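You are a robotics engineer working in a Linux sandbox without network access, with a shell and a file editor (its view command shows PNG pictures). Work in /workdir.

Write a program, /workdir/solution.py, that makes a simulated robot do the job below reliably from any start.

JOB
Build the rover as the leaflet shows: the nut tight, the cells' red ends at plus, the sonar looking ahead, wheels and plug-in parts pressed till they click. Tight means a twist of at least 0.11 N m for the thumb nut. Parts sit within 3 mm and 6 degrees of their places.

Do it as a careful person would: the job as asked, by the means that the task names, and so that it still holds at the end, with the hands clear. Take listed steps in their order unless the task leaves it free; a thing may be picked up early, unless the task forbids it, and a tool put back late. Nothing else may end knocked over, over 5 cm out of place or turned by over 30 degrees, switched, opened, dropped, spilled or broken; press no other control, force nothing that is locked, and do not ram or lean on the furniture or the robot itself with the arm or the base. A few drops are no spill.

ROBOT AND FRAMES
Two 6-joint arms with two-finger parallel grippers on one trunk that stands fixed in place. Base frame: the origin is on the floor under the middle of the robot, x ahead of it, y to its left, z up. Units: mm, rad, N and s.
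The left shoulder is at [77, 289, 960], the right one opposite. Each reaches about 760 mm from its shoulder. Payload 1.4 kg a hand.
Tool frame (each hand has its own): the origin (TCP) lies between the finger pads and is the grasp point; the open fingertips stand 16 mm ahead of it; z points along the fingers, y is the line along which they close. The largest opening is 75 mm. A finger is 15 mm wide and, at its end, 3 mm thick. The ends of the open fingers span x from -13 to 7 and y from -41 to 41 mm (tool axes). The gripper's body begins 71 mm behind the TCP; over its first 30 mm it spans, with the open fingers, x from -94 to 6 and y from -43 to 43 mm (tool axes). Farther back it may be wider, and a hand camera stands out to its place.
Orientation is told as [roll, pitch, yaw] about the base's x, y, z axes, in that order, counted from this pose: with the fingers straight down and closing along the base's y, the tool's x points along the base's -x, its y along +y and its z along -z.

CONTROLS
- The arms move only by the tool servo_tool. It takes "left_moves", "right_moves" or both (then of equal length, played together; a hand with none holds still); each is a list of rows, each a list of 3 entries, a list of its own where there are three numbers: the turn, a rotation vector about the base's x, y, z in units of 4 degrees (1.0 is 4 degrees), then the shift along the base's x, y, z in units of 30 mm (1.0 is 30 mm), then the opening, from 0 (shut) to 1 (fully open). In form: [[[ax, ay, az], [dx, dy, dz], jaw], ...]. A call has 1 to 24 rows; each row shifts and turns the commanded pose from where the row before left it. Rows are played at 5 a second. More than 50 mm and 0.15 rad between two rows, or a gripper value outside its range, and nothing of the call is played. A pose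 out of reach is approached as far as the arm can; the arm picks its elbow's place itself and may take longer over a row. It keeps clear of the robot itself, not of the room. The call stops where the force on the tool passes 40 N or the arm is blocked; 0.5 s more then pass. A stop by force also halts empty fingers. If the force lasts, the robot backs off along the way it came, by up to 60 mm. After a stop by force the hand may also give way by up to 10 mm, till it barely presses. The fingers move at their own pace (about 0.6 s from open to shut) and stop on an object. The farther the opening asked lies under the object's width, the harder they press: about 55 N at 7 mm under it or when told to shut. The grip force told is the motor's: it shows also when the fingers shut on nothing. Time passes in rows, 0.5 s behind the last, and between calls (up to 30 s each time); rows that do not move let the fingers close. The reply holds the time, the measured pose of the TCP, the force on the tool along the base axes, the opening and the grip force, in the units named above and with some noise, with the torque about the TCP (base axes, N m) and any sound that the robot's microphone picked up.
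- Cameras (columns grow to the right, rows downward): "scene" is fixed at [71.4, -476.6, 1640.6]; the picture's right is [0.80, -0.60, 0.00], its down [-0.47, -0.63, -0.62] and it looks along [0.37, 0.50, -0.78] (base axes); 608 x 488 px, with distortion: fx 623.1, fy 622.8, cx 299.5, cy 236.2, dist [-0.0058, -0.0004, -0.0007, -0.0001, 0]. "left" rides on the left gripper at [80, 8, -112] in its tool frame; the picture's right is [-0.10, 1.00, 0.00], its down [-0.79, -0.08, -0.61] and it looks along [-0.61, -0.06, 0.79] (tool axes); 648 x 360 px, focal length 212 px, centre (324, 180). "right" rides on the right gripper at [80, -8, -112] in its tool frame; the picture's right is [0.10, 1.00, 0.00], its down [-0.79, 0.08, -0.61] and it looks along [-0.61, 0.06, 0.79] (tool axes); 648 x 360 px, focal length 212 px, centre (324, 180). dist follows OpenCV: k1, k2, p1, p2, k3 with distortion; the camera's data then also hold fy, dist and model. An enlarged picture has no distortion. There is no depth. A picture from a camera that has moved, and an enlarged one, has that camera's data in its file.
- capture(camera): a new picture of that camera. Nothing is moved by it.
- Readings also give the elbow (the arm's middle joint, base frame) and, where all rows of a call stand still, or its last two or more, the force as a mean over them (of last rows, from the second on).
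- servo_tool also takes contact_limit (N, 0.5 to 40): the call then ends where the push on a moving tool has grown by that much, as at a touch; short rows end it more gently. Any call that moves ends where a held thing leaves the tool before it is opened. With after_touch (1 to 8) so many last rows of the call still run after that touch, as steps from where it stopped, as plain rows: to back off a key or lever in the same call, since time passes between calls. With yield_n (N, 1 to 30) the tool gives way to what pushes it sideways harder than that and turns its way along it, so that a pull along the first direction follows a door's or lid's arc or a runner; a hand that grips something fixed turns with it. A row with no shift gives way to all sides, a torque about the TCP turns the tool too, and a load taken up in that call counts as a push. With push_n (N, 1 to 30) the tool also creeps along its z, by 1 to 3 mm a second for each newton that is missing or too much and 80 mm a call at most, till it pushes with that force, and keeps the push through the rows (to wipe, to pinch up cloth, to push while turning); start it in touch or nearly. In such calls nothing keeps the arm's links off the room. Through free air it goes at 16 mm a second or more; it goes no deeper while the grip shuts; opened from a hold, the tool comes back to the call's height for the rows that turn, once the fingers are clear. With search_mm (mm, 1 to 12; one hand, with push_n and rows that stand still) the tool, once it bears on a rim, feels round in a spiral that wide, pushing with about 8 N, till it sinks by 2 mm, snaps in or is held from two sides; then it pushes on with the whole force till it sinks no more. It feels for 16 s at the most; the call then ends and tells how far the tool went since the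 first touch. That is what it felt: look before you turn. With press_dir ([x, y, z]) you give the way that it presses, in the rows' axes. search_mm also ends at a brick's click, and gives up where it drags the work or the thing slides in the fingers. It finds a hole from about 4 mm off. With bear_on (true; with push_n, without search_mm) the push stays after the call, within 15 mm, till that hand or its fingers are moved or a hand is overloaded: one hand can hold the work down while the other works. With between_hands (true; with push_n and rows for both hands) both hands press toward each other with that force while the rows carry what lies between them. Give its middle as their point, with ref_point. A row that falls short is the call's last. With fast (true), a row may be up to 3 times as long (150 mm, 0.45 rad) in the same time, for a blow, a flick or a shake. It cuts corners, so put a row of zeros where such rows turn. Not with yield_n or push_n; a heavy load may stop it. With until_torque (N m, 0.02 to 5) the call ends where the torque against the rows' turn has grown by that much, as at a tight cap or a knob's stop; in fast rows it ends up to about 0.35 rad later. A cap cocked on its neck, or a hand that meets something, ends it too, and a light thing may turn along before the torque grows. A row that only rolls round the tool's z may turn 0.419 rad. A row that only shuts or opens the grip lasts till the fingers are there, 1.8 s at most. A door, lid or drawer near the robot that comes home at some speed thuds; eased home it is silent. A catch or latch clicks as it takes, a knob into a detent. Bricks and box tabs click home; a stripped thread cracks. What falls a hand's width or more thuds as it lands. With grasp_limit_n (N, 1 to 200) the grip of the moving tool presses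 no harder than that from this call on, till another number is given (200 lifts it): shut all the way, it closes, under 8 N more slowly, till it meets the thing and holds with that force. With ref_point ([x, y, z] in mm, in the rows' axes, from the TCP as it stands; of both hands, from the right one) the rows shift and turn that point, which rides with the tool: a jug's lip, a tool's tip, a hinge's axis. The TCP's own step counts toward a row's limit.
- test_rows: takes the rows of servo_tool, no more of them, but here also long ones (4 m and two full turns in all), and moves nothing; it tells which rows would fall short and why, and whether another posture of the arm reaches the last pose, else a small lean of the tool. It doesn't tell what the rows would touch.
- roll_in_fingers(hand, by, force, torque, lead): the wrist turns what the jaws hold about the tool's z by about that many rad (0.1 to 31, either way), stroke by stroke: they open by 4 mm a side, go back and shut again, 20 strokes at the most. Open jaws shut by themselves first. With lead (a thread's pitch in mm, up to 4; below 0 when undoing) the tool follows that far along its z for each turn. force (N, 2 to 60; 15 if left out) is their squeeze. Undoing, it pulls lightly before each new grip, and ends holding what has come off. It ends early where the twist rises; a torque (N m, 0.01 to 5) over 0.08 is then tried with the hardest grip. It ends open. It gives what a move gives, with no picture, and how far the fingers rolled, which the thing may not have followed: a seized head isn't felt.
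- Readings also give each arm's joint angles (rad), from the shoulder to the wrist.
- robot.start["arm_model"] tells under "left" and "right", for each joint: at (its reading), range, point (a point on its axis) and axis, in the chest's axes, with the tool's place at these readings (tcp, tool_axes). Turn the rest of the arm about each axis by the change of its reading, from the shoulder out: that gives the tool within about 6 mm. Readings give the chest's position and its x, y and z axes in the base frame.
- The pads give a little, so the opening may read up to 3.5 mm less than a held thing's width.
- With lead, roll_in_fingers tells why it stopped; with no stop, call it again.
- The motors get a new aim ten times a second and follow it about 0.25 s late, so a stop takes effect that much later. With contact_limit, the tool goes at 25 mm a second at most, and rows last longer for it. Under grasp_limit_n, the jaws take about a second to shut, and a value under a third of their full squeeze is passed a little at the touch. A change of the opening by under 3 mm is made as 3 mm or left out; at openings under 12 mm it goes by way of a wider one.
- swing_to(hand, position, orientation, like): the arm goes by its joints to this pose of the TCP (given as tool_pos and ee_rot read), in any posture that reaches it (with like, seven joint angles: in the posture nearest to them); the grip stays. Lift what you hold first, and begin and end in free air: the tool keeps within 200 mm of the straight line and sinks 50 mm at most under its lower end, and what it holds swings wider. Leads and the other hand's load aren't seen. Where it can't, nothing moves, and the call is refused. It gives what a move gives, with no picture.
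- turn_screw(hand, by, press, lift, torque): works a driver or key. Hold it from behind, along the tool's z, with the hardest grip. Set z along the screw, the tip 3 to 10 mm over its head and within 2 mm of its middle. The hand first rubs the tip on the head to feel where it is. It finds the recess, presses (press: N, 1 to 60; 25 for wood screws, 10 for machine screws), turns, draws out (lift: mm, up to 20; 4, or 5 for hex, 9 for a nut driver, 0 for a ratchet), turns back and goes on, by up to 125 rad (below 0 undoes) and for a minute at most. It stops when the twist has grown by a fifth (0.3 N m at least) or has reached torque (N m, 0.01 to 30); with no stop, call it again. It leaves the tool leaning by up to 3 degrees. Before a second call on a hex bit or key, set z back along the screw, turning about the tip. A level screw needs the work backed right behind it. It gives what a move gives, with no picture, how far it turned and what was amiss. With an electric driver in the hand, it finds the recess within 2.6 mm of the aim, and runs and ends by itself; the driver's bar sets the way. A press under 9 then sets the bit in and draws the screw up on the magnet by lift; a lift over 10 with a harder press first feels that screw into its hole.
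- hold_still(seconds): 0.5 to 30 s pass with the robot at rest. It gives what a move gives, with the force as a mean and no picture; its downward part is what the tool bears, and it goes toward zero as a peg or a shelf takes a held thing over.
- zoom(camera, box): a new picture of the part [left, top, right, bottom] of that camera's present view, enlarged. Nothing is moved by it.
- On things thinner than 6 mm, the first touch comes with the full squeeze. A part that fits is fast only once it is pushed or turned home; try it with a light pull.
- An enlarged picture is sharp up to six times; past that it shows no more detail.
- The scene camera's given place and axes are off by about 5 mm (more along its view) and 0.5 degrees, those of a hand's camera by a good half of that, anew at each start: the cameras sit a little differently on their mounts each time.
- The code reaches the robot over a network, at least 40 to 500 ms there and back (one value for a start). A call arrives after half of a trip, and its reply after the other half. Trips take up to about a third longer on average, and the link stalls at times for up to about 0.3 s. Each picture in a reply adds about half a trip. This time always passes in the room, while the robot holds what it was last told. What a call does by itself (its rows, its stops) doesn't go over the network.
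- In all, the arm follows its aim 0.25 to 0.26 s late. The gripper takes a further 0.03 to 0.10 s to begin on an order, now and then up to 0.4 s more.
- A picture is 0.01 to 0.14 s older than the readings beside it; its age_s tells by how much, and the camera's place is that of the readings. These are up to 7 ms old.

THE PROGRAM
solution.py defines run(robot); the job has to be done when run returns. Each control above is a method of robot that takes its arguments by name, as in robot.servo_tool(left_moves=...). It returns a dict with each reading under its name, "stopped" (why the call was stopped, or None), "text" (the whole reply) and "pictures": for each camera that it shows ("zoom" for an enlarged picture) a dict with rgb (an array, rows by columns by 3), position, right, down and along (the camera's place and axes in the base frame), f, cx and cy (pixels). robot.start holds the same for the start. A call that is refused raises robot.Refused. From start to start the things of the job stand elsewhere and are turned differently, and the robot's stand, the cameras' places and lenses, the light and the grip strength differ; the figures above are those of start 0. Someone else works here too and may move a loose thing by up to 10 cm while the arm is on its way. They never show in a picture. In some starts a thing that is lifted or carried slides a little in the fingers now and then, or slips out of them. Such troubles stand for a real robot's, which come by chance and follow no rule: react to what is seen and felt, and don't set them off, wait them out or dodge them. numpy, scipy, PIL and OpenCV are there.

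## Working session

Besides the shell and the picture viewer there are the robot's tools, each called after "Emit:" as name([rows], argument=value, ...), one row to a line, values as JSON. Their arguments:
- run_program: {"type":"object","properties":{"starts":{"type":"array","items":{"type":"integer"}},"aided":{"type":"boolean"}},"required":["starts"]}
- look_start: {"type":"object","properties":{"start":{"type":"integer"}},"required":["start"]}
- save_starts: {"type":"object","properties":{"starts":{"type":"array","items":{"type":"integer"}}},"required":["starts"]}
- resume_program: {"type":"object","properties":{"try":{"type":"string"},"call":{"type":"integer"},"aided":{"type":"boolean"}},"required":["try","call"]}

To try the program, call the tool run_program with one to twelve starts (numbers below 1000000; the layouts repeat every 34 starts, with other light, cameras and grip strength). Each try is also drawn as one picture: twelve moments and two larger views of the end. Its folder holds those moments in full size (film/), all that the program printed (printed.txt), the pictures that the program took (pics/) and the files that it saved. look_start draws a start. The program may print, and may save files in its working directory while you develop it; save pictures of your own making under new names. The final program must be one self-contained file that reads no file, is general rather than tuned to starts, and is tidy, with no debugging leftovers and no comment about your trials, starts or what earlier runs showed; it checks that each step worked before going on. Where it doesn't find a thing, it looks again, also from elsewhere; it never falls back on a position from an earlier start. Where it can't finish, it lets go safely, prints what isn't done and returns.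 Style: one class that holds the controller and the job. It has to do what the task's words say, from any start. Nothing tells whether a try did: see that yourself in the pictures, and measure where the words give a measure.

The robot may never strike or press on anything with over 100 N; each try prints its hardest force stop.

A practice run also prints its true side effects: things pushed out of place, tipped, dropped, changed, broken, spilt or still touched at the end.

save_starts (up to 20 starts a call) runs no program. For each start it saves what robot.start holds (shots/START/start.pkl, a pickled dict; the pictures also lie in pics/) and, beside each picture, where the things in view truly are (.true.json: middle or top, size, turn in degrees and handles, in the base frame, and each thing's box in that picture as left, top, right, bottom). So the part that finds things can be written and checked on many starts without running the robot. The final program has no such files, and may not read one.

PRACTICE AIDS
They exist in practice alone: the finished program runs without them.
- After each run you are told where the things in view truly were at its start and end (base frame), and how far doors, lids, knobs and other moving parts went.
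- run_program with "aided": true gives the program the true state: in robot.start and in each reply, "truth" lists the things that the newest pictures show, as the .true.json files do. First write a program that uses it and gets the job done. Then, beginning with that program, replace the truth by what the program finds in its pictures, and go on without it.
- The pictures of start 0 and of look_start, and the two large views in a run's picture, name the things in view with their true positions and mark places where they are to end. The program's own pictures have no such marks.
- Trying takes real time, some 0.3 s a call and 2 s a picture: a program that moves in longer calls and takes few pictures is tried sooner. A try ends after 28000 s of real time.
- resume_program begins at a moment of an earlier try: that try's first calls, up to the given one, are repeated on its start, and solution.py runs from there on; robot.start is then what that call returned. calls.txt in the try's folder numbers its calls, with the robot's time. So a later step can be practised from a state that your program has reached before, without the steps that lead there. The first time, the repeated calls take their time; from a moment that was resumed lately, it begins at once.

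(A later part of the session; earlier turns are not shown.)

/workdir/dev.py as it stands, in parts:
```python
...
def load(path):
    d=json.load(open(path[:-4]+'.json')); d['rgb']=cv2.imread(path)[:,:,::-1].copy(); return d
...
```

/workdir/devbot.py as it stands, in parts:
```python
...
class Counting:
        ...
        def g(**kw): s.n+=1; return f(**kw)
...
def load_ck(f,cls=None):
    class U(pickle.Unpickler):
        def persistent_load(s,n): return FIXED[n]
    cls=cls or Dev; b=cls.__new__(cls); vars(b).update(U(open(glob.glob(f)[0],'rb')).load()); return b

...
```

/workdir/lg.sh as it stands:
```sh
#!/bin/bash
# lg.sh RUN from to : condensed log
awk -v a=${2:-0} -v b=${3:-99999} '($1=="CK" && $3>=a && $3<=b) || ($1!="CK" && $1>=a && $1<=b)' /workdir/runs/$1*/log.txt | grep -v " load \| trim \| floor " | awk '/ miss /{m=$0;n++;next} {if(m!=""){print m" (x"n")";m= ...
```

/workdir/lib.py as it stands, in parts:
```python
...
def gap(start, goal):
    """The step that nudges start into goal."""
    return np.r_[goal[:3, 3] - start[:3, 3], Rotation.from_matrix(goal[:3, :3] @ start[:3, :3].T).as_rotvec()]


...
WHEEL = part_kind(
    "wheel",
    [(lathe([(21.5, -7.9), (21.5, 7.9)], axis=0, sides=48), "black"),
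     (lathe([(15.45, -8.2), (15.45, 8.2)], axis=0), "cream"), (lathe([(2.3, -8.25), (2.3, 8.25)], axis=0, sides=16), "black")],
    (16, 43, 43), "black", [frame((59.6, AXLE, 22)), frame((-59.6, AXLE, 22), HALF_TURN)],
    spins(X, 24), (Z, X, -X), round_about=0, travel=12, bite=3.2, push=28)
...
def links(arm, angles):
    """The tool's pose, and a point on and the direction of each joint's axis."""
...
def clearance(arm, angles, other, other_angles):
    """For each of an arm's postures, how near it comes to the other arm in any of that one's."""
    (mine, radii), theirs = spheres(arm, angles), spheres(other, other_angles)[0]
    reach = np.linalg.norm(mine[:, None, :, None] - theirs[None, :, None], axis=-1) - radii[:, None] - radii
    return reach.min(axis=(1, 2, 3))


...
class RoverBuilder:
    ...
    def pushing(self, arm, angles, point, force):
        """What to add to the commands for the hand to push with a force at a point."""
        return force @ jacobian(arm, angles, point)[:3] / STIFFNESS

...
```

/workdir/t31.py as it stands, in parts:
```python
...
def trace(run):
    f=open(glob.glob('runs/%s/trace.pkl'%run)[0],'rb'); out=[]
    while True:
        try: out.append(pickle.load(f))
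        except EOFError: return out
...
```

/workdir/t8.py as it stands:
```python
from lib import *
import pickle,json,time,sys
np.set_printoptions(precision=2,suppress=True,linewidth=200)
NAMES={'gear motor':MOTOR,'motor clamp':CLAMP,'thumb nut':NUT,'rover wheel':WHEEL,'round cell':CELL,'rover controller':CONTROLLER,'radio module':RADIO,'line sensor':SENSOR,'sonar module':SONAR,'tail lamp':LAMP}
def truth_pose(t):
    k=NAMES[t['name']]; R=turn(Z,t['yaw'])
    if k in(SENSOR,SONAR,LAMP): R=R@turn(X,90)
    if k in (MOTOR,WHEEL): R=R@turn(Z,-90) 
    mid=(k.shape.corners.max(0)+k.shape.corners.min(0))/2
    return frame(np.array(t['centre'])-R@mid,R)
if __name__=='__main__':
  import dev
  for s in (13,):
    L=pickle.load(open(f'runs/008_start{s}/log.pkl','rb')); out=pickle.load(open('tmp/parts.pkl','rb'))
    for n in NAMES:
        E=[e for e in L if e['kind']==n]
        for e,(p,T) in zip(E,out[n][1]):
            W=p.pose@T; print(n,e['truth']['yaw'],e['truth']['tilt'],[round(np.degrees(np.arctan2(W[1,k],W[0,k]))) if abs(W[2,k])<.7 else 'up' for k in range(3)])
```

```bash
cd /workdir; ./lg.sh 069_start12 1700 2200 | cut -c1-150 | head -70
```

```text
1703.5 stood 0.93 [-1.2 -0.8 5. -0.9 0. -0. ]
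1732.5 miss [-5.7 -0.2 0.6 -2.1 -2.2 0.9] (x11)
1732.5 force [1.4 -2.47 -0.44] [423.47 135.76]
1739.3 inspect wheel 0.94 393 [6.4 -0.3 -0.4 -0. 0.7 0.6] loose [6.8 -0.3 -0.9] sw 0.17 d 179
CK 910 1739 press the wheels home
1744.9 inspect wheel 0.95 232 [-0.1 0.1 -0. 0. 0.2 -0.3] loose [-0.1 0.1 -0.2] sw 0.02 d 206
1750.4 inspect wheel 0.91 216 [6.1 0.1 0.3 -0.1 1.5 0.9] loose [5.7 0.5 4.3] sw -0.02 d 170
1796.7 gripped [42.2, 42.2]
1801.7 halted stopped in row 18 (right hand): the arm was blocked; the commanded pose is now the measured one [array([-1.1, 1.6, -
1809.2 setback stopped in row 18 (right hand): the arm was blocked; the commanded pose is now the measured one
1809.2 recover
CK 949 1824 bring the chassis within reach
1823.8 station [420. 130.] -90.0 []
CK 962 1849 press the wheels home
1853.8 inspect wheel 0.77 205 [0.1 0.1 0.1 -0.2 -0.2 -0.4] loose [-0.1 -0. 0.9] sw 0.03 d 212
1859.5 inspect wheel 0.80 210 [1. -0.9 0. 0. 0.1 -0.2] loose [1. -1.7 2.9] sw -0.01 d 170
1906.1 gripped [41.9, 42.6]
1911.4 halted stopped in row 18 (right hand): the arm was blocked; the commanded pose is now the measured one [array([-0.2, 1.4, 0
1918.8 setback stopped in row 18 (right hand): the arm was blocked; the commanded pose is now the measured one
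1918.8 recover
CK 1002 1933 press the wheels home
1938.0 inspect wheel 0.80 187 [0.1 -0.1 0.1 0.1 -0.6 -0.5] loose [0.1 -0.3 1.6] sw -0.04 d 171
1943.1 inspect wheel 0.73 220 [1.3 -0.3 -0. -0. 0.6 0. ] loose [1.3 -0.3 -0.6] sw 0.04 d 268
1983.2 gripped [41.9, 42.2]
1988.1 bear 14 13 [12, 10]
1993.0 halted stopped in row 16 (right hand): the arm was blocked; the commanded pose is now the measured one [array([-0.3, 1.6, 0
2000.5 setback stopped in row 16 (right hand): the arm was blocked; the commanded pose is now the measured one
2000.5 recover
CK 1043 2015 bring the chassis within reach
2015.2 station [420. 130.] -89.99999999999997 []
CK 1060 2049 press the wheels home
2053.5 inspect wheel 0.77 219 [0.7 0. 0.4 0.1 -0.8 -0.3] loose [1.1 -2.1 9.2] sw 0.07 d 200
2058.0 inspect wheel 0.84 178 [1.4 -0.2 0.2 -0.1 -0.7 0. ] loose [1.7 -1. 4.6] sw -0.14 d 171
2102.7 gripped [41.9, 42.6]
2108.2 halted stopped in row 18 (right hand): the arm was blocked; the commanded pose is now the measured one [array([0. , 1.5, 0.
2115.7 setback stopped in row 18 (right hand): the arm was blocked; the commanded pose is now the measured one
2115.7 recover
CK 1099 2130 press the wheels home
2134.4 inspect wheel 0.70 216 [0.1 0. -0.2 0. -0.3 -0.3] loose [-0. 0.4 -1.7] sw -0.02 d 177
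2139.0 inspect wheel 0.90 179 [1.5 -0.4 0.3 -0. -0.3 0.1] loose [2.2 -0.9 7.7] sw -0.10 d 206
2184.2 gripped [42.6, 42.9]
2189.6 halted stopped in row 18 (right hand): the arm was blocked; the commanded pose is now the measured one [array([-1.5, 1.8, 0
2197.1 setback stopped in row 18 (right hand): the arm was blocked; the commanded pose is now the measured one
2197.1 recover
```

```bash
cd /workdir; cat tr.py; python3 tr.py 069_start12 1560 1592 | cut -c1-220; echo; python3 tr.py 069_start12 1792 1803 | cut -c1-220; grep "halted" runs/069_start12/log.txt | head -3 | cut -c1-900
```

```text
import sys,pickle,glob,numpy as np
from lib import *
np.set_printoptions(precision=1,suppress=True,linewidth=200)
f=open(glob.glob('runs/%s*/trace.pkl'%sys.argv[1])[0],'rb'); a,b=map(float,sys.argv[2:4]); first={}; last=None
while True:
    try: t,ch,d=pickle.load(f)
    except EOFError: break
    if a<=t<=b:
        for s in (['left','right'] if len(sys.argv)<5 else [{'l':'left','r':'right'}[sys.argv[4]]]):
            T,lead,F,M,w,q=d[s]; first.setdefault(s,T); g=gap(first[s],T)
            line=' '.join(map(str,[s[0],carry(T,TIP),np.degrees(g[3:]),'lead',(1e3*lead).round().astype(int),'F',F.round().astype(int),'w',w]))
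            if line!=last: print('%.1f'%t,' '.join(line.split()).replace('[ ','['))
            last=line
1561.1 l [483. 202.6 757.2] [0. 0. 0.] lead [-6 18 2 5 4 -12] F [0 0 0] w 57.6
1561.1 r [491.6 80.8 761.5] [0. -0. 0.] lead [4 12 -3 12 12 11] F [-2 -1 1] w 57.6
1563.2 l [483. 202.6 757.2] [0. 0. 0.] lead [-6 18 2 5 4 -12] F [0 0 0] w 57.6
1563.2 r [489.2 80.2 761.2] [-0.1 0.6 0. ] lead [4 12 -3 13 10 9] F [-1 -1 1] w 57.6
1565.5 l [483.5 202.4 757.5] [-0.1 -0.1 0.1] lead [-6 18 2 7 6 -10] F [0 0 0] w 42.6
1565.5 r [488.3 80.1 761.1] [-0.1 0.9 -0. ] lead [4 12 -3 10 8 7] F [-1 -1 1] w 41.9
1570.3 l [482.2 198.2 758.5] [-0.6 -0. -0.5] lead [-63 1 2 8 -159 0] F [-1 12 1] w 42.6
1570.3 r [488.1 85.8 763.8] [0.6 0.4 0.4] lead [62 -16 -28 -150 157 -4] F [2 -10 0] w 41.9
1575.0 l [482.2 198.2 758.5] [-0.6 -0. -0.5] lead [-63 1 2 8 -159 0] F [-1 12 0] w 42.6
1575.0 r [488.1 85.8 763.8] [0.6 0.4 0.4] lead [62 -16 -28 -150 157 -4] F [-1 -14 0] w 41.9
1579.6 l [483. 197.8 758.6] [-0.6 -0. -0.2] lead [-62 1 2 11 -159 7] F [-1 12 0] w 42.6
1579.6 r [488.1 85.8 763.8] [0.6 0.4 0.4] lead [62 -16 -28 -150 157 -4] F [-1 -12 -1] w 41.9
1582.3 l [484.2 201. 757.8] [-0.2 0. 0.3] lead [-5 0 0 2 -7 4] F [-1 0 0] w 42.6
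1582.3 r [488.8 80.8 761.7] [0.1 0.8 0.1] lead [7 -2 0 -12 3 5] F [-2 -2 1] w 41.9
1584.6 l [484.4 202. 757.7] [-0.2 0. 0.5] lead [-2 0 0 0 -1 0] F [-1 -1 -1] w 42.6
1584.6 r [488.9 80.9 762.1] [0.1 0.8 0.1] lead [0 0 2 -2 0 0] F [0 0 -1] w 41.9
1588.3 l [489. 225. 756.1] [0.5 0.1 3.4] lead [6 -1 -1 -8 114 1] F [-1 -2 3] w 42.6
1588.3 r [494.5 62.1 759.5] [-2.3 1.8 -1.8] lead [-27 13 32 78 -100 4] F [-1 4 4] w 41.9
1590.6 l [489.3 223.5 757.9] [0.1 -0.1 3.3] lead [1 2 0 0 8 0] F [1 0 0] w 42.6
1590.6 r [493.7 65.7 760.9] [-1.7 1.7 -1.5] lead [-4 1 0 7 -7 -1] F [0 0 1] w 41.9
1590.6 l [489.3 223.5 757.9] [0.1 -0.1 3.3] lead [1 2 0 0 8 0] F [1 0 0] w 42.6
1590.6 r [493.7 65.7 760.9] [-1.7 1.7 -1.5] lead [-4 1 0 7 -7 -1] F [0 0 1] w 41.9

1792.3 l [490.8 197.8 759.5] [0. 0. 0.] lead [-6 -15 8 -7 3 3] F [0 0 0] w 57.6
1792.3 r [496.4 71.8 761.1] [0. 0. -0.] lead [6 22 -16 14 -8 8] F [-3 -2 1] w 57.9
1794.4 l [490.8 197.8 759.5] [0. 0. 0.] lead [-6 -15 8 -7 3 3] F [0 0 -1] w 57.6
1794.4 r [496.1 72.2 760.9] [-0.1 -0. -0.1] lead [4 12 -7 6 18 9] F [0 0 0] w 57.9
1796.7 l [491. 197.8 759.5] [0. -0.1 0. ] lead [-6 -15 8 -6 3 3] F [0 0 0] w 42.2
1796.7 r [495.4 72.3 760.7] [-0.1 0.1 0. ] lead [4 12 -7 4 15 9] F [0 0 1] w 42.2
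1801.7 l [490.4 194.5 760.2] [-0.1 -0. -0.4] lead [-59 2 4 5 -151 -3] F [-1 2 0] w 42.2
1801.7 r [494.2 75.1 761.6] [0.3 0.1 0.4] lead [61 -19 -34 -147 149 0] F [0 -2 0] w 42.2
1801.7 halted stopped in row 18 (right hand): the arm was blocked; the commanded pose is now the measured one [array([-1.1,  1.6, -0.3]), array([ 0.5, -1.9,  0. ])]
1911.4 halted stopped in row 18 (right hand): the arm was blocked; the commanded pose is now the measured one [array([-0.2,  1.4,  0.2]), array([ 0. , -1.4, -0.3])]
1993.0 halted stopped in row 16 (right hand): the arm was blocked; the commanded pose is now the measured one [array([-0.3,  1.6,  0. ]), array([ 0.2, -1.5,  0. ])]
```

```bash
cd /workdir; cat src/e_arm.py | sed -n 1,150p; cat src/h_station.py
```

```text
# ---------------------------------------------------------------- the arms

DOWN = np.diag([-1.0, 1.0, -1.0])
JOINTS = [0, 1, 3, 4, 5, 6]
PLATFORM = np.array([150.0, 400.0, 893.0])


def arm_geometry(start, side):
    """Link lengths and limits for the angles: heading, shoulder, elbow, wrist pitch, wrist swing and roll."""
    model = start["arm_model"][side]
    chest = frame(start["chest position"], np.array(start["chest axes"]).T)
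    points, axes = carry(chest, model["point"])[JOINTS], np.array(model["axis"])[JOINTS] @ chest[:3, :3].T
    tool = chest @ frame(model["tcp"], square(np.array(model["tool_axes"]).T))
    wrist = points[4] + axes[4] * (axes[4] @ (points[3] - points[4]))
    lengths = np.linalg.norm(np.diff([points[1], points[2], points[3], wrist], axis=0), axis=1)
    arm = SimpleNamespace(root=np.r_[points[0, :2], points[1, 2]], lead=np.linalg.norm((points[1] - points[0])[:2]),
                          lengths=lengths, wrist=carry(inverse(tool), wrist) * (1, 0, 1), base=np.eye(4))
    angles = solve(arm, tool)[0]
    arm.signs = np.sign(np.sum(jacobian(arm, angles)[3:].T * axes, axis=1))
    arm.zero = angles - arm.signs * np.array(model["at"])[JOINTS]
    arm.limits = np.sort(arm.zero[:, None] + arm.signs[:, None] * np.array(model["range"])[JOINTS], axis=1)
    return arm


def solve(arm, tools):
    """The joint angles for tool poses, and by how many mm the arm could stretch farther."""
    tools = inverse(arm.base) @ tools
    x, z = tools[..., :3, 0], tools[..., :3, 2]
    wrist = tools[..., :3, 3] + tools[..., :3, :3] @ arm.wrist - arm.root
    heading = np.arctan2(wrist[..., 1], wrist[..., 0])
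    out = np.stack([np.cos(heading), np.sin(heading), 0 * heading], axis=-1)
    side = np.cross(Z, out)
    swing = np.arcsin(np.clip(np.sum(z * side, axis=-1), -1, 1))
    pitch = np.arctan2(np.sum(z * out, axis=-1), z[..., 2]) % (2 * np.pi)
    plain = np.cos(pitch)[..., None] * out - np.sin(pitch)[..., None] * Z
    roll = np.arctan2(np.sum(np.cross(plain, x) * z, axis=-1), np.sum(plain * x, axis=-1))
    upper, fore, last = arm.lengths
    far, high = np.sum(wrist * out, axis=-1) - arm.lead - last * np.sin(pitch), wrist[..., 2] - last * np.cos(pitch)
    elbow = np.arccos(np.clip((far ** 2 + high ** 2 - upper ** 2 - fore ** 2) / (2 * upper * fore), -1, 1))
    shoulder = np.arctan2(far, high) - np.arctan2(fore * np.sin(elbow), upper + fore * np.cos(elbow))
    angles = np.stack([heading, shoulder, elbow, pitch - shoulder - elbow, swing, roll], axis=-1)
    return angles, upper + fore - np.hypot(far, high)


def links(arm, angles):
    """The tool's pose, and a point on and the direction of each joint's axis."""
    heading, shoulder, elbow, pitch, swing, roll = np.moveaxis(np.asarray(angles, float), -1, 0)[..., None]
    out = np.cos(heading) * X + np.sin(heading) * Y
    side = np.cross(Z, out)
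    points, lean = [arm.root + 0 * out, arm.root + arm.lead * out], 0
    for length, bend in zip(arm.lengths, (shoulder, elbow, pitch)):
        lean = lean + bend
        way = np.sin(lean) * out + np.cos(lean) * Z
        points.append(points[-1] + length * way)
    plain = np.cross(side, way)
    z = np.cos(swing) * way + np.sin(swing) * side
    x = np.cos(roll) * plain + np.sin(roll) * np.cross(z, plain)
    tool = np.zeros(out.shape[:-1] + (4, 4))
    tool[..., :3, :3] = np.stack([x, np.cross(z, x), z], axis=-1)
    tool[..., :3, 3], tool[..., 3, 3] = points[-1] - tool[..., :3, :3] @ arm.wrist, 1
    axes = np.stack([Z + 0 * out, side, side, side, -plain, z], axis=-2)
    return arm.base @ tool, carry(arm.base, np.stack([*points, points[-1]], axis=-2)), axes @ arm.base[:3, :3].T


def jacobian(arm, angles, point=np.zeros(3)):
    """How a point that rides with the tool shifts, and how the tool turns, with each joint."""
    _, joints, axes = links(arm, angles)
    return np.vstack([np.cross(axes, point - joints).T, axes.T])


def swayed(axes, lever):
    """How a point shifts and turns with a nudge, given in some axes, of a body whose origin lies lever behind it."""
    return np.block([[axes, np.cross(axes.T, lever).T], [np.zeros((3, 3)), axes]])


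def bends(arm, angles, trend):
    """How each joint's true angle departs from its reading per unit of its offset, its slack and its sag."""
    elbow = arm.lengths[0] * np.sin(angles[1])
    wrist = elbow + arm.lengths[1] * np.sin(angles[1] + angles[2])
    levers = [0, wrist / 1000 - 0.35, (wrist - elbow) / 1000 - 0.2, np.sin(angles[1:4].sum()), -np.sin(angles[4]), 0]
    return np.c_[np.eye(6), np.diag(trend), np.diag(levers)]


def spheres(arm, angles):
    """Centres and radii of spheres that cover an arm with its hand."""
    tool, joints, axes = links(arm, angles)
    hand = np.einsum("...ij,pj->...pi", tool[..., :3, :3], HAND_SPHERES[:, :3]) + tool[..., None, :3, 3]
    limbs = [joints[..., k, :] * (1 - share) + joints[..., k + 1, :] * share for k in (1, 2) for share in (0.25, 0.5, 0.75, 1)]
    limbs = np.stack([*limbs, joints[..., 4, :], joints[..., 4, :] + 62 * axes[..., 4, :]], axis=-2)
    return np.concatenate([hand, limbs], axis=-2), np.r_[HAND_SPHERES[:, 3], [45] * 9, 38]


def clearance(arm, angles, other, other_angles):
    """For each of an arm's postures, how near it comes to the other arm in any of that one's."""
    (mine, radii), theirs = spheres(arm, angles), spheres(other, other_angles)[0]
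    reach = np.linalg.norm(mine[:, None, :, None] - theirs[None, :, None], axis=-1) - radii[:, None] - radii
    return reach.min(axis=(1, 2, 3))


def off_platform(arm, angles):
    """How far the hand and wrist keep from the platform on which the arms stand."""
    centres, radii = spheres(arm, angles)
    centres[..., 1] = np.abs(centres[..., 1])
    return np.delete(np.linalg.norm(np.maximum(0, centres - PLATFORM), axis=-1) - radii, np.s_[9:15], axis=-1).min(axis=-1)


def read_tool(reading, side):
    return frame(reading[side + "_tool_pos"], Rotation.from_euler("xyz", reading[side + "_ee_rot"]).as_matrix() @ DOWN)


# ---------------------------------------------------------------- the map of the table

CELL_MM, MAP_CORNER, MAP_SHAPE = 2.0, np.array([0.0, -800.0]), (500, 800)
MAP_PLACES = np.dstack([*(np.indices(MAP_SHAPE) + 0.5) * CELL_MM + MAP_CORNER[:, None, None], np.zeros(MAP_SHAPE)])


def cells_of(points):
    return tuple(np.clip(((points[..., k] - MAP_CORNER[k]) / CELL_MM).astype(int), 0, MAP_SHAPE[k] - 1) for k in (0, 1))


def stamp(heights, body, pose):
    """Raise the map to the top of each of a shape's solids."""
    for corners in body.bodies:
        points = carry(pose, corners)
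        outline = cv2.convexHull(((points[:, 1::-1] - MAP_CORNER[::-1]) / CELL_MM * 16 - 8).astype(np.int32))
        low = np.maximum(outline[:, 0].min(axis=0) // 16 - 1, 0)
        high = np.maximum(outline[:, 0].max(axis=0) // 16 + 2, 0)
        window = heights[low[1]:high[1], low[0]:high[0]]
        if window.size:
            mask = cv2.fillConvexPoly(np.zeros(window.shape, np.uint8), outline - 16 * low, 1, shift=4)
            window[mask > 0] = np.maximum(window[mask > 0], points[:, 2].max())


def grown(image, mm):
    n = 2 * round(mm / CELL_MM) + 1
    return cv2.dilate(image, cv2.getStructuringElement(cv2.MORPH_ELLIPSE, (n, n)))


def joined(mask, places):
    """Those patches of the map that hold one of the places."""
    labels = cv2.connectedComponents(mask.astype(np.uint8))[1]
    return mask & np.isin(labels, [labels[cells_of(place)] for place in places])


def overlap(outlines, half):
    """Which outlines reach into the rectangle with these half sides about the origin."""
    return ((outlines.min(axis=-2) < half) & (outlines.max(axis=-2) > np.negative(half))).all(axis=-1)



    # ------------------------------------------------------------ the chassis's place

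    def awkwardness(self, poses):
        """How ill each pose of the chassis suits the work: both arms have to press the wheels, and one all the rest."""
        roots = np.array([arm.root[:2] for arm in self.arms])
        marks = np.einsum("nij,pj->pni", poses[:, :2], [(0, PEG, 0, 1), (0, FRONT, 0, 1), (0, AXLE, 0, 1)])
        spans, aside = marks[:, :, None] - roots, np.abs(marks[2, :, 1])
        peg, front, axle = np.linalg.norm(spans, axis=-1)
        sideways = np.abs(np.einsum("nai,ni->na", spans[2], poses[:, :2, 1]))
        excess = np.c_[peg.min(axis=1) - 485, front.min(axis=1) - 420, 255 - marks[1, :, 0], 2 * (axle.min(axis=1) - 448),
                       axle.max(axis=1) - 630, sideways.max(axis=1) - 390, 80 - aside, aside - 180]
        return np.maximum(0, excess).sum(axis=1) / 12 + (poses[:, 0, 0] / 0.3) ** 2

    def plan_station(self):
        """The poses through which the chassis is slid to a good place, and the loose parts that are in its way."""
        loose = [part for part in self.parts if part.seat is None]
        outlines = np.array([carry(part.pose, block(part.kind.size)) for part in loose]).reshape(-1, 8, 3)
        late = np.array([part.kind not in (MOTOR, CLAMP, NUT) for part in loose], bool)
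        goals = np.array([self.chassis] + [
            frame((x, y, self.chassis[2, 3]), turn(Z, heading + off)) for x in range(360, 490, 10)
            for y in range(-200, 201, 10) for heading in (-90, 90) for off in range(-20, 21, 10)])
        deck, hubs = (np.array(list(itertools.product(np.linspace(-x, x, 13), np.linspace(*y, 25), [0])))
                      for x, y in ((58, (-130, 130)), (92, (AXLE - 30, AXLE + 30))))
        costs, best = self.awkwardness(goals) + (np.arange(len(goals)) > 0), (np.inf, [self.chassis], [])
        for k in np.argsort(costs):
            if costs[k] > best[0]:
                break
            way = gap(self.chassis, goals[k])
            if not self.bare[cells_of(carry(goals[k], np.vstack([deck, hubs])))].all() or abs(way[5]) > 2:
                continue
            count = int(np.linalg.norm(way[:3]) / 8 + abs(way[5]) * 14) + 1
            path = [nudged(self.chassis, way * share) for share in np.linspace(0, 1, count + 1)[1:]]
            local = np.array([carry(inverse(pose), outlines)[..., :2] for pose in path])
            in_way = overlap(local, (60, 132)).any(axis=0) | overlap(local[-1], (66, 136))
            in_way = in_way * (k > 0) | overlap(local[-1] - (0, AXLE), (125, 36)) & late | overlap(local[-1] - (0, AXLE), (75, 14))
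            cost = costs[k] + 0.7 * in_way.sum() + count / 25
            if cost < best[0] and all(self.bare[cells_of(carry(pose, 0.9 * deck))].all() for pose in path):
                best = cost, path, list(itertools.compress(loose, in_way))
        return best[1:]

    def keep_clear(self, path):
        """Reserve the table that the chassis sweeps, and that which the hands need beside the wheels."""
        zone = np.zeros(MAP_SHAPE, np.float32)
        for pose in path:
            stamp(zone, SimpleNamespace(bodies=[block((112, 256, 2))]), pose)
        stamp(zone, SimpleNamespace(bodies=[block((330, 70, 2), (0, AXLE, 0))]), path[-1])
        self.kept_clear = zone > 0

    def plan_drag(self, path):
        """The arm, and its tool's pose on the chassis, that holds a pair of cell clips through most of the poses."""
        obstacles, options = self.obstacles(), []
        for arm, x, y, tilt, spin in itertools.product(self.arms, (-24, 24), CELL_ROWS, range(-20, 21, 10), (0, 180)):
            hold = frame((x, y, DECK + 3), turn(Y, tilt) @ turn(Z, spin) @ DOWN) @ frame(-TIP)
            rooms = np.minimum.accumulate(self.feasible(arm, np.array(path) @ hold)[1])
            cost = self.costs(arm, shifted(self.chassis @ hold, 10 * Z)[None], 33, obstacles)[0] + (tilt / 20) ** 2
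            options.append((cost + 20 * np.mean(rooms < 0.1) + 4 * np.mean(np.maximum(0, 0.4 - rooms)), arm, hold, rooms))
        cost, arm, hold, rooms = min(options, key=lambda option: option[0])
        if not cost < 20:
            raise Setback("the chassis is out of reach")
        return arm, hold, np.array(path)[rooms >= 0.1]

    def drag(self, path):
        arm, hold, path = self.plan_drag(path)
        arm.opening = 35.0
        self.travel(arm, solve(arm, shifted(self.chassis @ hold, 45 * Z))[0], 3)
        for height in (20, 0):
            self.sight_chassis(arm, carry(self.chassis, hold[:3, 3]), 5, 2)
            self.settle(arm, shifted(self.chassis @ hold, height * Z))
        self.grip(arm, 0)
        if abs(self.width(arm) - 23.5) > 3:
            self.let_go(arm, 35)
            raise Setback("the fingers missed the chassis")
        hold = inverse(self.chassis) @ self.tool(arm)
        self.follow(arm, solve(arm, path @ hold)[0], 3)
        self.relax(arm)
        moved = self.tool(arm) @ inverse(hold)
        self.expect_chassis(moved[:2, 3], np.degrees(np.arctan2(moved[1, 0], moved[0, 0])))
        self.let_go(arm, 35)
        self.sight_chassis(arm, self.chassis[:3, 3], 8, 4)

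    def station(self):
        """Slide the chassis to where the arms work well on it, first putting aside the parts that are in the way."""
        path, in_way = self.plan_station() if self.tries < 4 else ([self.chassis], [])
        self.keep_clear(path)
        self.tell("station", path[-1][:2, 3], np.degrees(np.arctan2(path[-1][1, 0], path[-1][0, 0])), [part.kind.name for part in in_way])
        for part in in_way:
            if move := self.plan(part, []):
                self.take(part, move)
                self.put_down(part, move)
        if np.greater(apart(self.chassis, path[-1]), 1).any():
            self.drag(path)
            if np.greater(apart(self.chassis, path[-1]), (12, 6)).any():
                raise Setback("the chassis is not yet in its place")
        self.keep_clear([self.chassis])
        self.bearable = self.awkwardness(self.chassis[None])[0] + 2.5
```

```bash
cd /workdir; cat devbot.py | sed -n 1,200p
```

```text
from lib import *
import pickle,time
np.set_printoptions(precision=2,suppress=True,linewidth=200)
def slim(pic):
    d=dict(vars(pic)); d['rgb']=pic.rgb.astype(np.uint8); d['arm']=pic.arm.side; d.pop('slopes',0); d['fingers']=None; return d
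import re,traceback,cv2
from t8 import NAMES,truth_pose
def short(text):
    return ' '.join(l for l in text.split('\n') if not re.match(r'\s*(clock|left_|right_|chest|left joints|right joints|:)',l))[:200]
class Dev(RoverBuilder):
    ab=True; cap=2900; verbose=True; save=True; n=0; quiet=('load',)
    def tell(self,what,*a):
        import io
        out=io.StringIO()
        with contextlib.redirect_stdout(out): self.tell2(what,*a)
        with open('log.txt','a') as f: f.write(out.getvalue())
    def halted(self,arms,reason):
        self.tell('halted',reason,[self.force(a) for a in arms]); super().halted(arms,reason)
    def match(self,pic,body,pose,others,*a,**k):
        r=super().match(pic,body,pose,others,*a,**k)
        import sys; who=sys._getframe(2).f_code.co_name if sys._getframe(1).f_code.co_name=='sought' else sys._getframe(1).f_code.co_name
        if r.score<0.55 and who in('see_part','see_seated','see_chassis'):
            nm=lambda x:next((n for n,v in FIXED.items() if getattr(v,'shape',v) is x),None) or self.width(pic.arm)
            d=slim(pic); d.pop('tints',0); d['rgb']=cv2.imencode('.png',d['rgb'])[1]
            pickle.dump((d,nm(body),pose,[(nm(x),p) for x,p in others],a,k,r.score),open('m%06.1f_%s.pkl'%(self.reading['clock'],who),'wb'))
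        return r
    def recover(self):
        self.tell('recover'); super().recover()
    def note(self,reply):
        super().note(reply)
        if reply['clock']>self.cap: raise TimeoutError('cap')
        if reply.get('heard'): self.tell('heard',reply['heard'])
        if (t:=short(reply.get('text',''))).strip() and 'pictures' in reply and 'zoom' not in reply['pictures']:
            with open('texts.txt','a') as f: f.write('%.1f %s\n'%(reply['clock'],t))
        with open('trace.pkl','ab') as f:
            pickle.dump((reply['clock'],self.chassis.astype('f'),{a.side:(self.tool(a).astype('f'),(self.command(a)-self.motors(a)).astype('f'),self.force(a),reply[a.side+'_moment'],self.width(a),self.motors(a).astype('f')) for a in self.arms}),f)
    def bear(self,pushes,start,end):
        if self.ab and len(pushes)==1:
            start=super().bear([SimpleNamespace(**{**vars(pushes[0]),'sway':np.zeros((3,6))})],start,end)
            if self.clicked(): self.tell('PLAIN',end); return start
        r=super().bear(pushes,start,end)
        if self.clicked() and len(pushes)==1: self.tell('SWAY',end)
        return r
    def chart(self):
        super().chart(); show_map(self)
    def tell2(self,what,*a):
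        c='%6.1f %s'%(self.reading['clock'],what); F=lambda g:np.r_[g[:3],np.degrees(g[3:])].round(1)
        if what in('part','load'):
            part,pic,seen=a[:3]; ref=a[3] if what=='part' else pic.tool@part.taken
            g=gap(ref,seen.pose)
            if what=='load': g=np.kron(np.eye(2),pic.tool[:3,:3].T)@g
            print(c,part.kind.name,'%.2f'%seen.score,seen.count,F(g),'sw %.2f'%seen.swell)
            if self.save and (what=='part' or seen.score<0.55):
                import dev; self.n+=1; cv2.imwrite('v%04d_%s.jpg'%(self.reading['clock'],what),dev.draw(pic,[(part.kind.shape,seen.local)]+self.scenery(pic,part),1))
        elif what=='clue':
            kind,pic,seen=a; import dev; self.n+=1; cv2.imwrite('v%04d_%s_%.2f.jpg'%(self.reading['clock'],kind.name.replace(' ','_'),seen.score),dev.draw(pic,[(kind.shape,seen.local)],1))
            print(c,kind.name,'%.2f'%seen.score,seen.pose[:3,3].round(),seen.pose[2,:3])
        elif what=='step': checkpoint(self,'%.0f %s'%(self.reading['clock'],a[0]))
        elif what=='plan': m=a[1]; print(c,a[0].kind.name,m.arm.side,'SEAT' if m.seating else m.goal[:2,3].round(),np.round(m.hold.tilts),m.hold.width)
        elif what=='ends':
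            print(c,np.round(a[2],1)); self.n+=1; cv2.imwrite('v%03d_ends.png'%self.n,a[1].rgb[...,::-1].astype(np.uint8)); pickle.dump((a[0].pose,slim(a[1])),open('v%03d_ends.pkl'%self.n,'wb'))
        elif what=='inspect':
            part,pic,seen,miss=a; r=fit(pic,part.kind.shape,seen.local,self.scenery(pic,part),None,spread(8,2),(.7,.5,.4))
            print(c,part.kind.name,'%.2f'%seen.score,seen.count,F(miss),'loose',F(gap(part.seat,inverse(self.chassis)@pic.pose@r.pose))[:3],'sw %.2f d %.0f'%(r.swell,np.linalg.norm(r.pose[:3,3])))
            import dev; self.n+=1; cv2.imwrite('v%04d_%s.jpg'%(self.reading['clock'],what),dev.draw(pic,[(part.kind.shape,seen.local)]+self.scenery(pic,part),1))
        elif what=='trim': print(c,int(a[0]),(1e3*a[1]).round().astype(int),(1e3*a[2]).round().astype(int))
        elif what=='grip': print(c,a[1],a[2],F(a[3]))
        elif what=='miss': print(c,F(a[1]))
        elif what=='press': print(c,a[0],a[2],short(a[3]))
        else: print(c,*a)
def all_truth(s):
    import json,glob
    T={}
    for f in glob.glob('/workdir/shots/%d/pics/*.true.json'%(s%34)):
        d=json.load(open(f)); d=d if isinstance(d,list) else d.get('things',d)
        for t in d: T[t['name'],tuple(np.round(t['centre']))]=t
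    return list(T.values())
def from_truth(b,truth):
    ch=[t for t in truth if t['name']=='rover chassis'][0]
    b.learnt[60:]=*ch['centre'][:2],740,np.radians(ch['yaw']); b.chassis=b.resting_chassis()
    b.parts=[Part(NAMES[t['name']],truth_pose(t),6.*(NAMES[t['name']] in (WHEEL,CELL))) for t in truth if t['name'] in NAMES]
    for p in b.parts: p.pose=tidied(p.kind,p.pose)
    b.note_rest()
    b.ground[:]=0; b.bare[:]=False
    xs=np.array([p.pose[:2,3] for p in b.parts]); lo,hi=cells_of(xs.min(0)-15),cells_of(xs.max(0)+15); b.bare[lo[0]:hi[0],lo[1]:hi[1]]=True
    g=np.full(MAP_SHAPE,-999,np.float32)
    for t in truth:
        T=frame((*t['centre'][:2],0),turn(Z,t.get('yaw',0)))
        if t['name']=='wheel rest': stamp(g,shape([(block((150,130,12)),'wood')]),T)
    lf=[t for t in truth if t['name']=='leaflet']
    T=frame((*lf[0]['centre'][:2],0),turn(Z,lf[0]['yaw'])) if lf else frame((ch['centre'][0]+230,ch['centre'][1],0),turn(Z,-90))
    for k in range(12): stamp(g,shape([(block((390,10,2*min(275,30*k+30)),(0,-45+9*k,0)),'wood')]),T)
    b.ground=np.maximum(b.ground,g)
def guarded(f):
    def run(robot):
        try: f(robot)
        except Exception: print(''.join(traceback.format_exc().split('\n  File')[-3:])[-900:])
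    return run
import glob,os
class Counting:
    def __init__(s,robot,n=0): s.r=robot; s.n=n; s.start=robot.start; s.Refused=robot.Refused
    def __getattr__(s,k):
        f=getattr(s.r,k)
        def g(**kw): s.n+=1; return f(**kw)
        return g
FIXED={k.name:k for k in LEAFLET_ORDER}; FIXED['chassis']=CHASSIS
def checkpoint(b,label=''):
    class P(pickle.Pickler):
        def persistent_id(s,o): return next((n for n,k in FIXED.items() if k is o),None)
    d={k:v for k,v in vars(b).items() if k not in('robot','reading')}
    with open('ck_%d_%.1f.pkl'%(b.robot.n,b.reading['clock']),'wb') as f: P(f).dump(d)
    print('CK',b.robot.n,label)
def builder(robot,cls,runs=None):
    """a fresh builder, or one restored from the checkpoint that matches a resumed moment"""
    if robot.start['clock']<1: return cls(Counting(robot)),True
    class U(pickle.Unpickler):
        def persistent_load(s,n): return FIXED[n]
    fs=sorted(glob.glob('/workdir/runs/%s/ck_*.pkl'%(runs or '*_'+os.getcwd().split('_')[-1])))
    f=min(fs[::-1],key=lambda f:abs(float(f.split('_')[-1][:-4])-robot.start['clock']))
    b=cls.__new__(cls); vars(b).update(U(open(f,'rb')).load()); b.robot=Counting(robot,int(f.split('_')[-2])); patch(b); b.reading=dict(robot.start); print('from',f,robot.start['clock']); return b,False
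def start_no(): return int(re.search(r'start(\d+)',os.getcwd()).group(1))
def aided_setup(b):
    from_truth(b,all_truth(start_no()))
    for arm in b.arms: b.swing(arm,b.motors(arm))
    for arm in b.arms:
        b.travel(arm,solve(arm,frame((300,np.sign(arm.root[1])*170,1030),turn(Y,-10)@DOWN))[0],3)
        assert b.learn_mount(arm) and b.calibrate(arm)
    checkpoint(b,'calibrated')
def fit_part(b,p):
    for _ in range(4):
        seats=[s for s in p.kind.seats if not any(q.seat is not None and q.kind is p.kind and apart(q.seat,s)[0]<5 for q in b.parts)]
        m=b.plan(p,seats); print('PLAN',p.kind.name,m and (m.arm.side,m.seating,np.round(m.hold.tilts),m.hold.width))
        b.take(p,m)
        if m.seating: r=b.seat(p,m); checkpoint(b,p.kind.name); return r
        b.put_down(p,m)

def show_map(b,name='map.png'):
    h=b.heights()-b.table(); im=cv2.applyColorMap((np.sqrt(np.clip(h,0,300)/300)*255).astype(np.uint8),cv2.COLORMAP_JET); im[b.bare&(h<1)]=(120,170,120); cv2.imwrite(name,im[::-1,::-1])
def setup(b):
    for arm in b.arms: b.swing(arm,b.motors(arm))
    b.find_chassis()
    for arm in b.arms:
        b.overlook(arm,420,b.chassis[1,3]+np.sign(arm.root[1])*200)
        assert b.learn_mount(arm) and b.calibrate(arm)
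    b.survey(); show_map(b); T=all_truth(start_no())
    err=[min(np.linalg.norm(truth_pose(t)[:2,3]-p.pose[:2,3]) for t in T if NAMES.get(t['name']) is p.kind) for p in b.parts]
    print('missing',[k.name for k in b.missing()],'worst %.0f'%max(err),'|',', '.join(b.cl))
    checkpoint(b,'surveyed')
def load_ck(f,cls=None):
    class U(pickle.Unpickler):
        def persistent_load(s,n): return FIXED[n]
    cls=cls or Dev; b=cls.__new__(cls); vars(b).update(U(open(glob.glob(f)[0],'rb')).load()); return b

def patch(b):
    for k,v in dict(lost_wheel=np.eye(4),bearable=99.,tries=0,frames=np.zeros(MAP_SHAPE,np.float32)).items(): vars(b).setdefault(k,v)
    for p in b.parts:
        if p.seat is not None: p.seat=min(p.kind.seats,key=lambda s:apart(s,p.seat)[0])
```

```bash
cd /workdir; for r in runs/069_start*; do echo "== $r"; awk '/gripped/{p=1} p&&/bear|heard|cramped|pulled|gripped|halted/{printf "%s | ", substr($0,1,40)} /CK/{if(p)print ""; p=0}' $r/log.txt | sed 's/bear //g; s/[0-9]*\.[0-9] //g' | cut -c1-260 | head -3; grep station $r/log.txt | head -1 | cut -c1-60; done; grep -n "" runs/069_start12/calls.txt | awk '$0 ~ /179[0-9]\.|180[0-3]\./' | cut -c1-700 | tail -6
```

```text
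== runs/069_start10
gripped [41.9, 42.3] | 14 14 [13, 13] | 18 14 [12, 13] | 22 14 [14, 13] | heard snap | 26 14 [14, 13] | heard snap | 30 14 [12, 13] | 
 134.3 station [390. 100.] -89.99999999999982 []
== runs/069_start12
gripped [42.6, 41.9] | 14 13 [12, 11] | 18 13 [12, 14] | heard snap | 22 13 [12, 12] | cramped | -10 -10 [3, 5] | pulled | 
gripped [42.2, 42.2] | halted stopped in row 18 (right h | 
gripped [41.9, 42.6] | halted stopped in row 18 (right h | 
 294.5 station [420. 130.] -90.0 ['thumb nut', 'gear motor',
== runs/069_start13
gripped [42.5, 42.8] | 14 14 [12, 11] | 18 16 [13, 14] | heard snap | 22 16 [15, 14] | 26 16 [16, 15] | heard snap | 30 16 [13, 13] | 
 202.1 station [370. -80.] -89.99999999999994 ['tail lamp', 
== runs/069_start15
gripped [42.7, 42.5] | 14 14 [11, 11] | 18 17 [15, 15] | 22 17 [14, 15] | heard snap, snap | 26 17 [13, 15] | 
 130.0 station [380.  80.] -90.00000000000006 []
== runs/069_start17
gripped [42.6, 42.3] | 14 14 [12, 12] | 18 18 [16, 16] | heard snap | 22 18 [15, 16] | 26 18 [16, 16] | heard snap | 30 18 [14, 15] | 
 166.7 station [370.  60.] -89.99999999999997 ['wheel', 'mot
== runs/069_start26
gripped [42.5, 42.5] | 14 14 [9, 9] | 18 16 [13, 12] | 22 16 [13, 14] | 26 16 [14, 13] | heard snap | 30 16 [12, 12] | heard snap | 34 16 [14, 13] | 
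 123.5 station [ 380. -130.] 80.00000000000004 ['tail lamp',
== runs/069_start31
gripped [42.7, 42.7] | 14 14 [11, 12] | heard snap | 18 17 [14, 14] | 22 17 [14, 15] | heard snap | 26 17 [13, 14] | 
 217.2 station [380.  80.] -89.99999999999996 ['thumb nut', 
== runs/069_start4
gripped [42.5, 42.5] | 14 14 [13, 12] | 18 15 [14, 13] | 22 15 [14, 13] | 26 15 [13, 14] | 30 15 [12, 14] | heard snap, snap | 33 15 [13, 12] | 
 131.3 station [ 420. -160.] -90.00000000000006 ['gear motor
== runs/069_start6
gripped [41.7, 42.1] | 14 14 [13, 12] | 18 17 [15, 14] | 22 17 [15, 15] | 26 17 [15, 15] | heard snap, snap | 30 17 [15, 15] | 
 167.8 station [380. -80.] -90.0 ['controller', 'radio', 'li
== runs/069_start7
gripped [42.0, 42.3] | 14 14 [11, 12] | heard snap | 18 15 [12, 12] | 22 15 [13, 13] | 26 15 [12, 13] | heard snap | 30 15 [12, 12] | 
 114.5 station [390. 100.] -90.00000000000007 []
== runs/069_start8
gripped [42.0, 42.7] | 14 14 [12, 12] | 18 15 [13, 14] | 22 15 [13, 13] | heard snap | 26 15 [13, 13] | heard snap | 30 15 [13, 13] | 
 125.8 station [ 390. -120.] -90.00000000000007 ['line senso
== runs/069_start9
gripped [42.7, 42.7] | 14 14 [11, 11] | 18 15 [14, 13] | heard snap | 22 15 [13, 12] | 26 15 [13, 13] | heard snap | 30 15 [13, 12] | 
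 127.7 station [ 386.42 -113.87] -89.95129514382303 ['sonar'
934:934 1792.3 s servo_tool
935:935 1794.4 s servo_tool
936:936 1796.7 s servo_tool
937:937 1801.7 s servo_tool
938:938 1803.6 s servo_tool
```

```bash
cd /workdir; cat > t49.py <<'E'
import sys,pickle,glob,numpy as np
from devbot import *
np.set_printoptions(precision=2,suppress=True,linewidth=200)
run=sys.argv[1]
b=load_ck('runs/%s/ck_*.pkl'%run)
log=open('runs/%s/log.txt'%run).read().split('\n')
ts=[float(l.split()[0]) for l in log if ' gripped ' in l]
f=open('runs/%s/trace.pkl'%run,'rb'); rec=[]
while True:
    try: rec.append(pickle.load(f))
    except EOFError: break
for t0 in ts[:int(sys.argv[2])]:
    r0=[r for r in rec if abs(r[0]-t0)<0.06][0]; r=[r for r in rec if r[0]>t0+0.1][0]
    out=[]
    L,R=b.arms
    q={s:r[2][s][5].astype(float) for s in('left','right')}; c={s:q[s]+r[2][s][1] for s in q}
    for a in b.arms:
        s=a.side; g=gap(links(a.as_read,q[s])[0],links(a.as_read,c[s])[0])
        print(t0,s[0],'q',q[s],'lag',g[:3].round(),'%.0f'%np.linalg.norm(g[:3]),'rot %.2f'%np.linalg.norm(g[3:]),'room %.2f'%np.minimum(c[s]-a.limits[:,0],a.limits[:,1]-c[s]).min())
    cl=lambda x,y:clearance(L.as_read,x[None],R.as_read,y[None])[0].round()
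    print('   clear qq',cl(q['left'],q['right']),'cq',cl(c['left'],q['right']),'qc',cl(q['left'],c['right']),'cc',cl(c['left'],c['right']))
E
OMP_NUM_THREADS=1 python3 t49.py 069_start12 5; for s in 4 10 7 26; do OMP_NUM_THREADS=1 python3 t49.py 069_start$s 1; done; grep -v "^$" runs/069_start12/texts.txt | grep -i "block\|short\|clear" | head -5 | cut -c1-300
```

```text
1565.5 l q [ 0.07  0.85  1.48  0.71 -0.55 -1.57] lag [-11. -44.  20.] 50 rot 0.18 room 0.49
1565.5 r q [ 0.64  1.04  0.91  0.68  0.55 -0.77] lag [-13.  66.  43.] 80 rot 0.28 room 0.83
   clear qq 53.0 cq 33.0 qc 6.0 cc -10.0
1796.7 l q [ 0.05  0.98  1.19  1.05 -0.53 -1.55] lag [ -8. -42.  18.] 47 rot 0.16 room 0.50
1796.7 r q [ 0.68  0.85  1.39  0.12  0.35 -0.82] lag [-14.  67.  51.] 85 rot 0.28 room 1.04
   clear qq 68.0 cq 42.0 qc 38.0 cc 10.0
1906.1 l q [ 0.04  0.98  1.2   1.05 -0.53 -1.56] lag [ -8. -41.  17.] 45 rot 0.15 room 0.50
1906.1 r q [ 0.7   0.95  1.06  0.58  0.28 -0.77] lag [-6. 71. 44.] 84 rot 0.28 room 1.11
   clear qq 41.0 cq 29.0 qc 2.0 cc -19.0
1983.2 l q [ 0.04  0.96  1.25  1.   -0.54 -1.59] lag [ -8. -45.  19.] 50 rot 0.17 room 0.47
1983.2 r q [ 0.62  1.02  0.95  0.66  0.55 -0.78] lag [-13.  66.  43.] 80 rot 0.28 room 0.82
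   clear qq 51.0 cq 28.0 qc 5.0 cc -19.0
2102.7 l q [ 0.04  0.96  1.22  1.03 -0.52 -1.58] lag [ -9. -46.  20.] 51 rot 0.17 room 0.48
2102.7 r q [ 0.67  0.92  1.15  0.48  0.35 -0.78] lag [-10.  73.  47.] 87 rot 0.29 room 1.03
   clear qq 48.0 cq 34.0 qc 10.0 cc -15.0
1507.8 l q [-0.59  1.14  0.83  0.68 -0.79  0.66] lag [-13. -59.  43.] 74 rot 0.26 room 0.61
1507.8 r q [-0.17  0.98  1.32  0.98  0.7   1.35] lag [-11.  39.  18.] 44 rot 0.15 room 0.70
   clear qq 92.0 cq 52.0 qc 53.0 cc 10.0
1167.0 l q [ 0.03  0.83  1.49  0.88 -0.54 -1.49] lag [ -9. -43.  23.] 49 rot 0.18 room 0.57
1167.0 r q [ 0.6   1.13  0.77  1.    0.64 -0.83] lag [-4. 69. 39.] 80 rot 0.29 room 0.74
   clear qq 62.0 cq 44.0 qc 14.0 cc -14.0
1079.3 l q [-0.01  0.82  1.5   0.81 -0.53 -1.58] lag [ -5. -41.  23.] 47 rot 0.18 room 0.48
1079.3 r q [ 0.54  0.94  1.17  0.57  0.73 -0.88] lag [-10.  58.  40.] 71 rot 0.26 room 0.64
   clear qq 77.0 cq 48.0 qc 30.0 cc 0.0
1243.2 l q [-0.76  0.59  1.9   0.06 -0.63  0.96] lag [-15. -50.  40.] 66 rot 0.26 room 0.74
1243.2 r q [ 0.12  0.31  2.45  0.05  0.84 -0.99] lag [21. 30. 29.] 46 rot 0.22 room 0.40
   clear qq 83.0 cq 36.0 qc 52.0 cc 4.0
1801.7 stops so far: 1 stopped in row 18 (right hand): the arm was blocked; the commanded pose is now the measured one
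1911.4 stops so far: 2 stopped in row 18 (right hand): the arm was blocked; the commanded pose is now the measured one
1993.0 stops so far: 3 stopped in row 16 (right hand): the arm was blocked; the commanded pose is now the measured one
2108.2 stops so far: 4 stopped in row 18 (right hand): the arm was blocked; the commanded pose is now the measured one
2189.6 stops so far: 5 stopped in row 18 (right hand): the arm was blocked; the commanded pose is now the measured one
```

```bash
cd /workdir; cat > t49.py <<'E'
import sys,pickle,glob,numpy as np
from devbot import *
np.set_printoptions(precision=0,suppress=True,linewidth=200)
for run in sys.argv[1:]:
    b=load_ck('runs/%s/ck_*.pkl'%run)
    log=open('runs/%s/log.txt'%run).read().split('\n')
    ts=[float(l.split()[0]) for l in log if ' gripped ' in l]
    f=open('runs/%s/trace.pkl'%run,'rb'); rec=[]
    while True:
        try: rec.append(pickle.load(f))
        except EOFError: break
    for t0 in ts[:1 if '12' not in run else 4]:
        r=[r for r in rec if abs(r[0]-t0)<0.06][0]
        L,R=b.arms; ch=r[1].astype(float)
        q={s:r[2][s][5].astype(float) for s in('left','right')}
        wh=sorted([ch@s for s in WHEEL.seats],key=lambda p:-p[1,3])
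        Fs=np.array([10,14,18,22,26,30,34])
        c={a.side:q[a.side]+Fs[:,None]*b.pushing(a,q[a.side],w[:3,3],-w[:3,0]) for a,w in zip(b.arms,wh)}
        cl=lambda x,y:clearance(L.as_read,x[None],R.as_read,y[None])[0].round()
        print(run[4:],'cq',np.array([cl(x,q['right']) for x in c['left']]),'qc',np.array([cl(q['left'],x) for x in c['right']]),'cc',np.array([cl(x,y) for x,y in zip(c['left'],c['right'])]), 'peak',max([0]+[int(l.split()[2]) for l in log if ' bear ' in l and t0<float(l.split()[0])<t0+45 and l.count(',')==1]))
E
OMP_NUM_THREADS=1 python3 t49.py $(ls runs | grep 069_); grep -n "HAND_SPHERES =" -A3 src/*.py | cut -c1-200
```

```text
start10 cq [61. 48. 36. 26. 18. 13.  4.] qc [ 29.  14.  -2. -13. -17. -24. -38.] cc [ 11. -16. -34. -30. -39. -30. -31.] peak 30
start12 cq [ 48.  35.  22.   8.  -3. -11. -14.] qc [ 19.   6.  -4. -20. -22. -16.  -6.] cc [  7. -14. -31. -39. -31. -32. -33.] peak 22
start12 cq [ 51.  37.  23.   7.  -8. -21. -30.] qc [43. 35. 24. 23. 31. 40. 48.] cc [ 18.   3. -19. -15.  -5.   2.  -1.] peak 0
start12 cq [ 31.  25.   8.  -7. -22. -35. -37.] qc [ 4.  3.  2. -1.  7. 23. 16.] cc [-16. -26. -38. -28. -17. -17. -31.] peak 0
start12 cq [ 44.  30.  15.  -0. -13. -23. -27.] qc [15.  5.  3.  1. -6. -4.  8.] cc [ -3. -24. -39. -38. -26. -32. -21.] peak 14
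start13 cq [ 60.  47.  39.  36.  19.   0. -17.] qc [75. 64. 54. 46. 41. 37. 29.] cc [ 28.   1. -16. -27. -28. -37. -31.] peak 30
start15 cq [54. 41. 27. 15.  6. -1. -3.] qc [ 32.  16.   3.  -7. -12. -12. -26.] cc [ 10. -12. -28. -29. -45. -40. -32.] peak 26
start17 cq [60. 47. 35. 23. 12.  5.  3.] qc [50. 38. 28. 20. 16. 11.  3.] cc [ 19.  -5. -17. -30. -31. -44. -40.] peak 30
start26 cq [ 53.  38.  27.  16.  -2. -16. -19.] qc [70. 60. 51. 44. 38. 31. 20.] cc [ 26.   4.  -9. -20. -16. -15. -20.] peak 34
start31 cq [75. 64. 56. 48. 41. 36. 35.] qc [ 70.  61.  52.  34.  17.  -0. -16.] cc [ 34.   9.  -9. -20. -30. -26. -30.] peak 26
start4 cq [64. 57. 53. 36. 21. 12.  9.] qc [69. 57. 47. 39. 29. 21. 14.] cc [ 28.   8.  -0.  -5. -16. -18. -21.] peak 33
start6 cq [ 55.  45.  40.  35.  17.  -1. -16.] qc [68. 59. 50. 42. 35. 30. 28.] cc [ 24.   1. -10. -23. -21. -25. -24.] peak 30
start7 cq [70. 58. 45. 33. 23. 15. 12.] qc [ 49.  34.  22.  11.  -3. -11. -12.] cc [ 24.  -1. -16. -24. -39. -45. -55.] peak 30
start8 cq [ 68.  61.  56.  38.  20.   3. -15.] qc [74. 65. 56. 47. 40. 34. 31.] cc [ 34.  13.   3.  -6.  -6. -12.  -5.] peak 30
start9 cq [ 49.  37.  26.  16.  -5. -26. -45.] qc [73. 61. 51. 42. 35. 32. 29.] cc [ 25.   1. -12. -22. -41. -37. -31.] peak 30
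src/c_models.py:115:HAND_SPHERES = np.array([(-5, 0, 2, 20), (-20, 0, -32, 34), (-44, 0, -125, 36), (88, 0, -122, 24), (45, 0, -125, 20)]
src/c_models.py-116-                        + [(x, y, -80, 34) for x in (-17, -72) for y in (-25, 25)])
src/c_models.py-117-
src/c_models.py-118-
```

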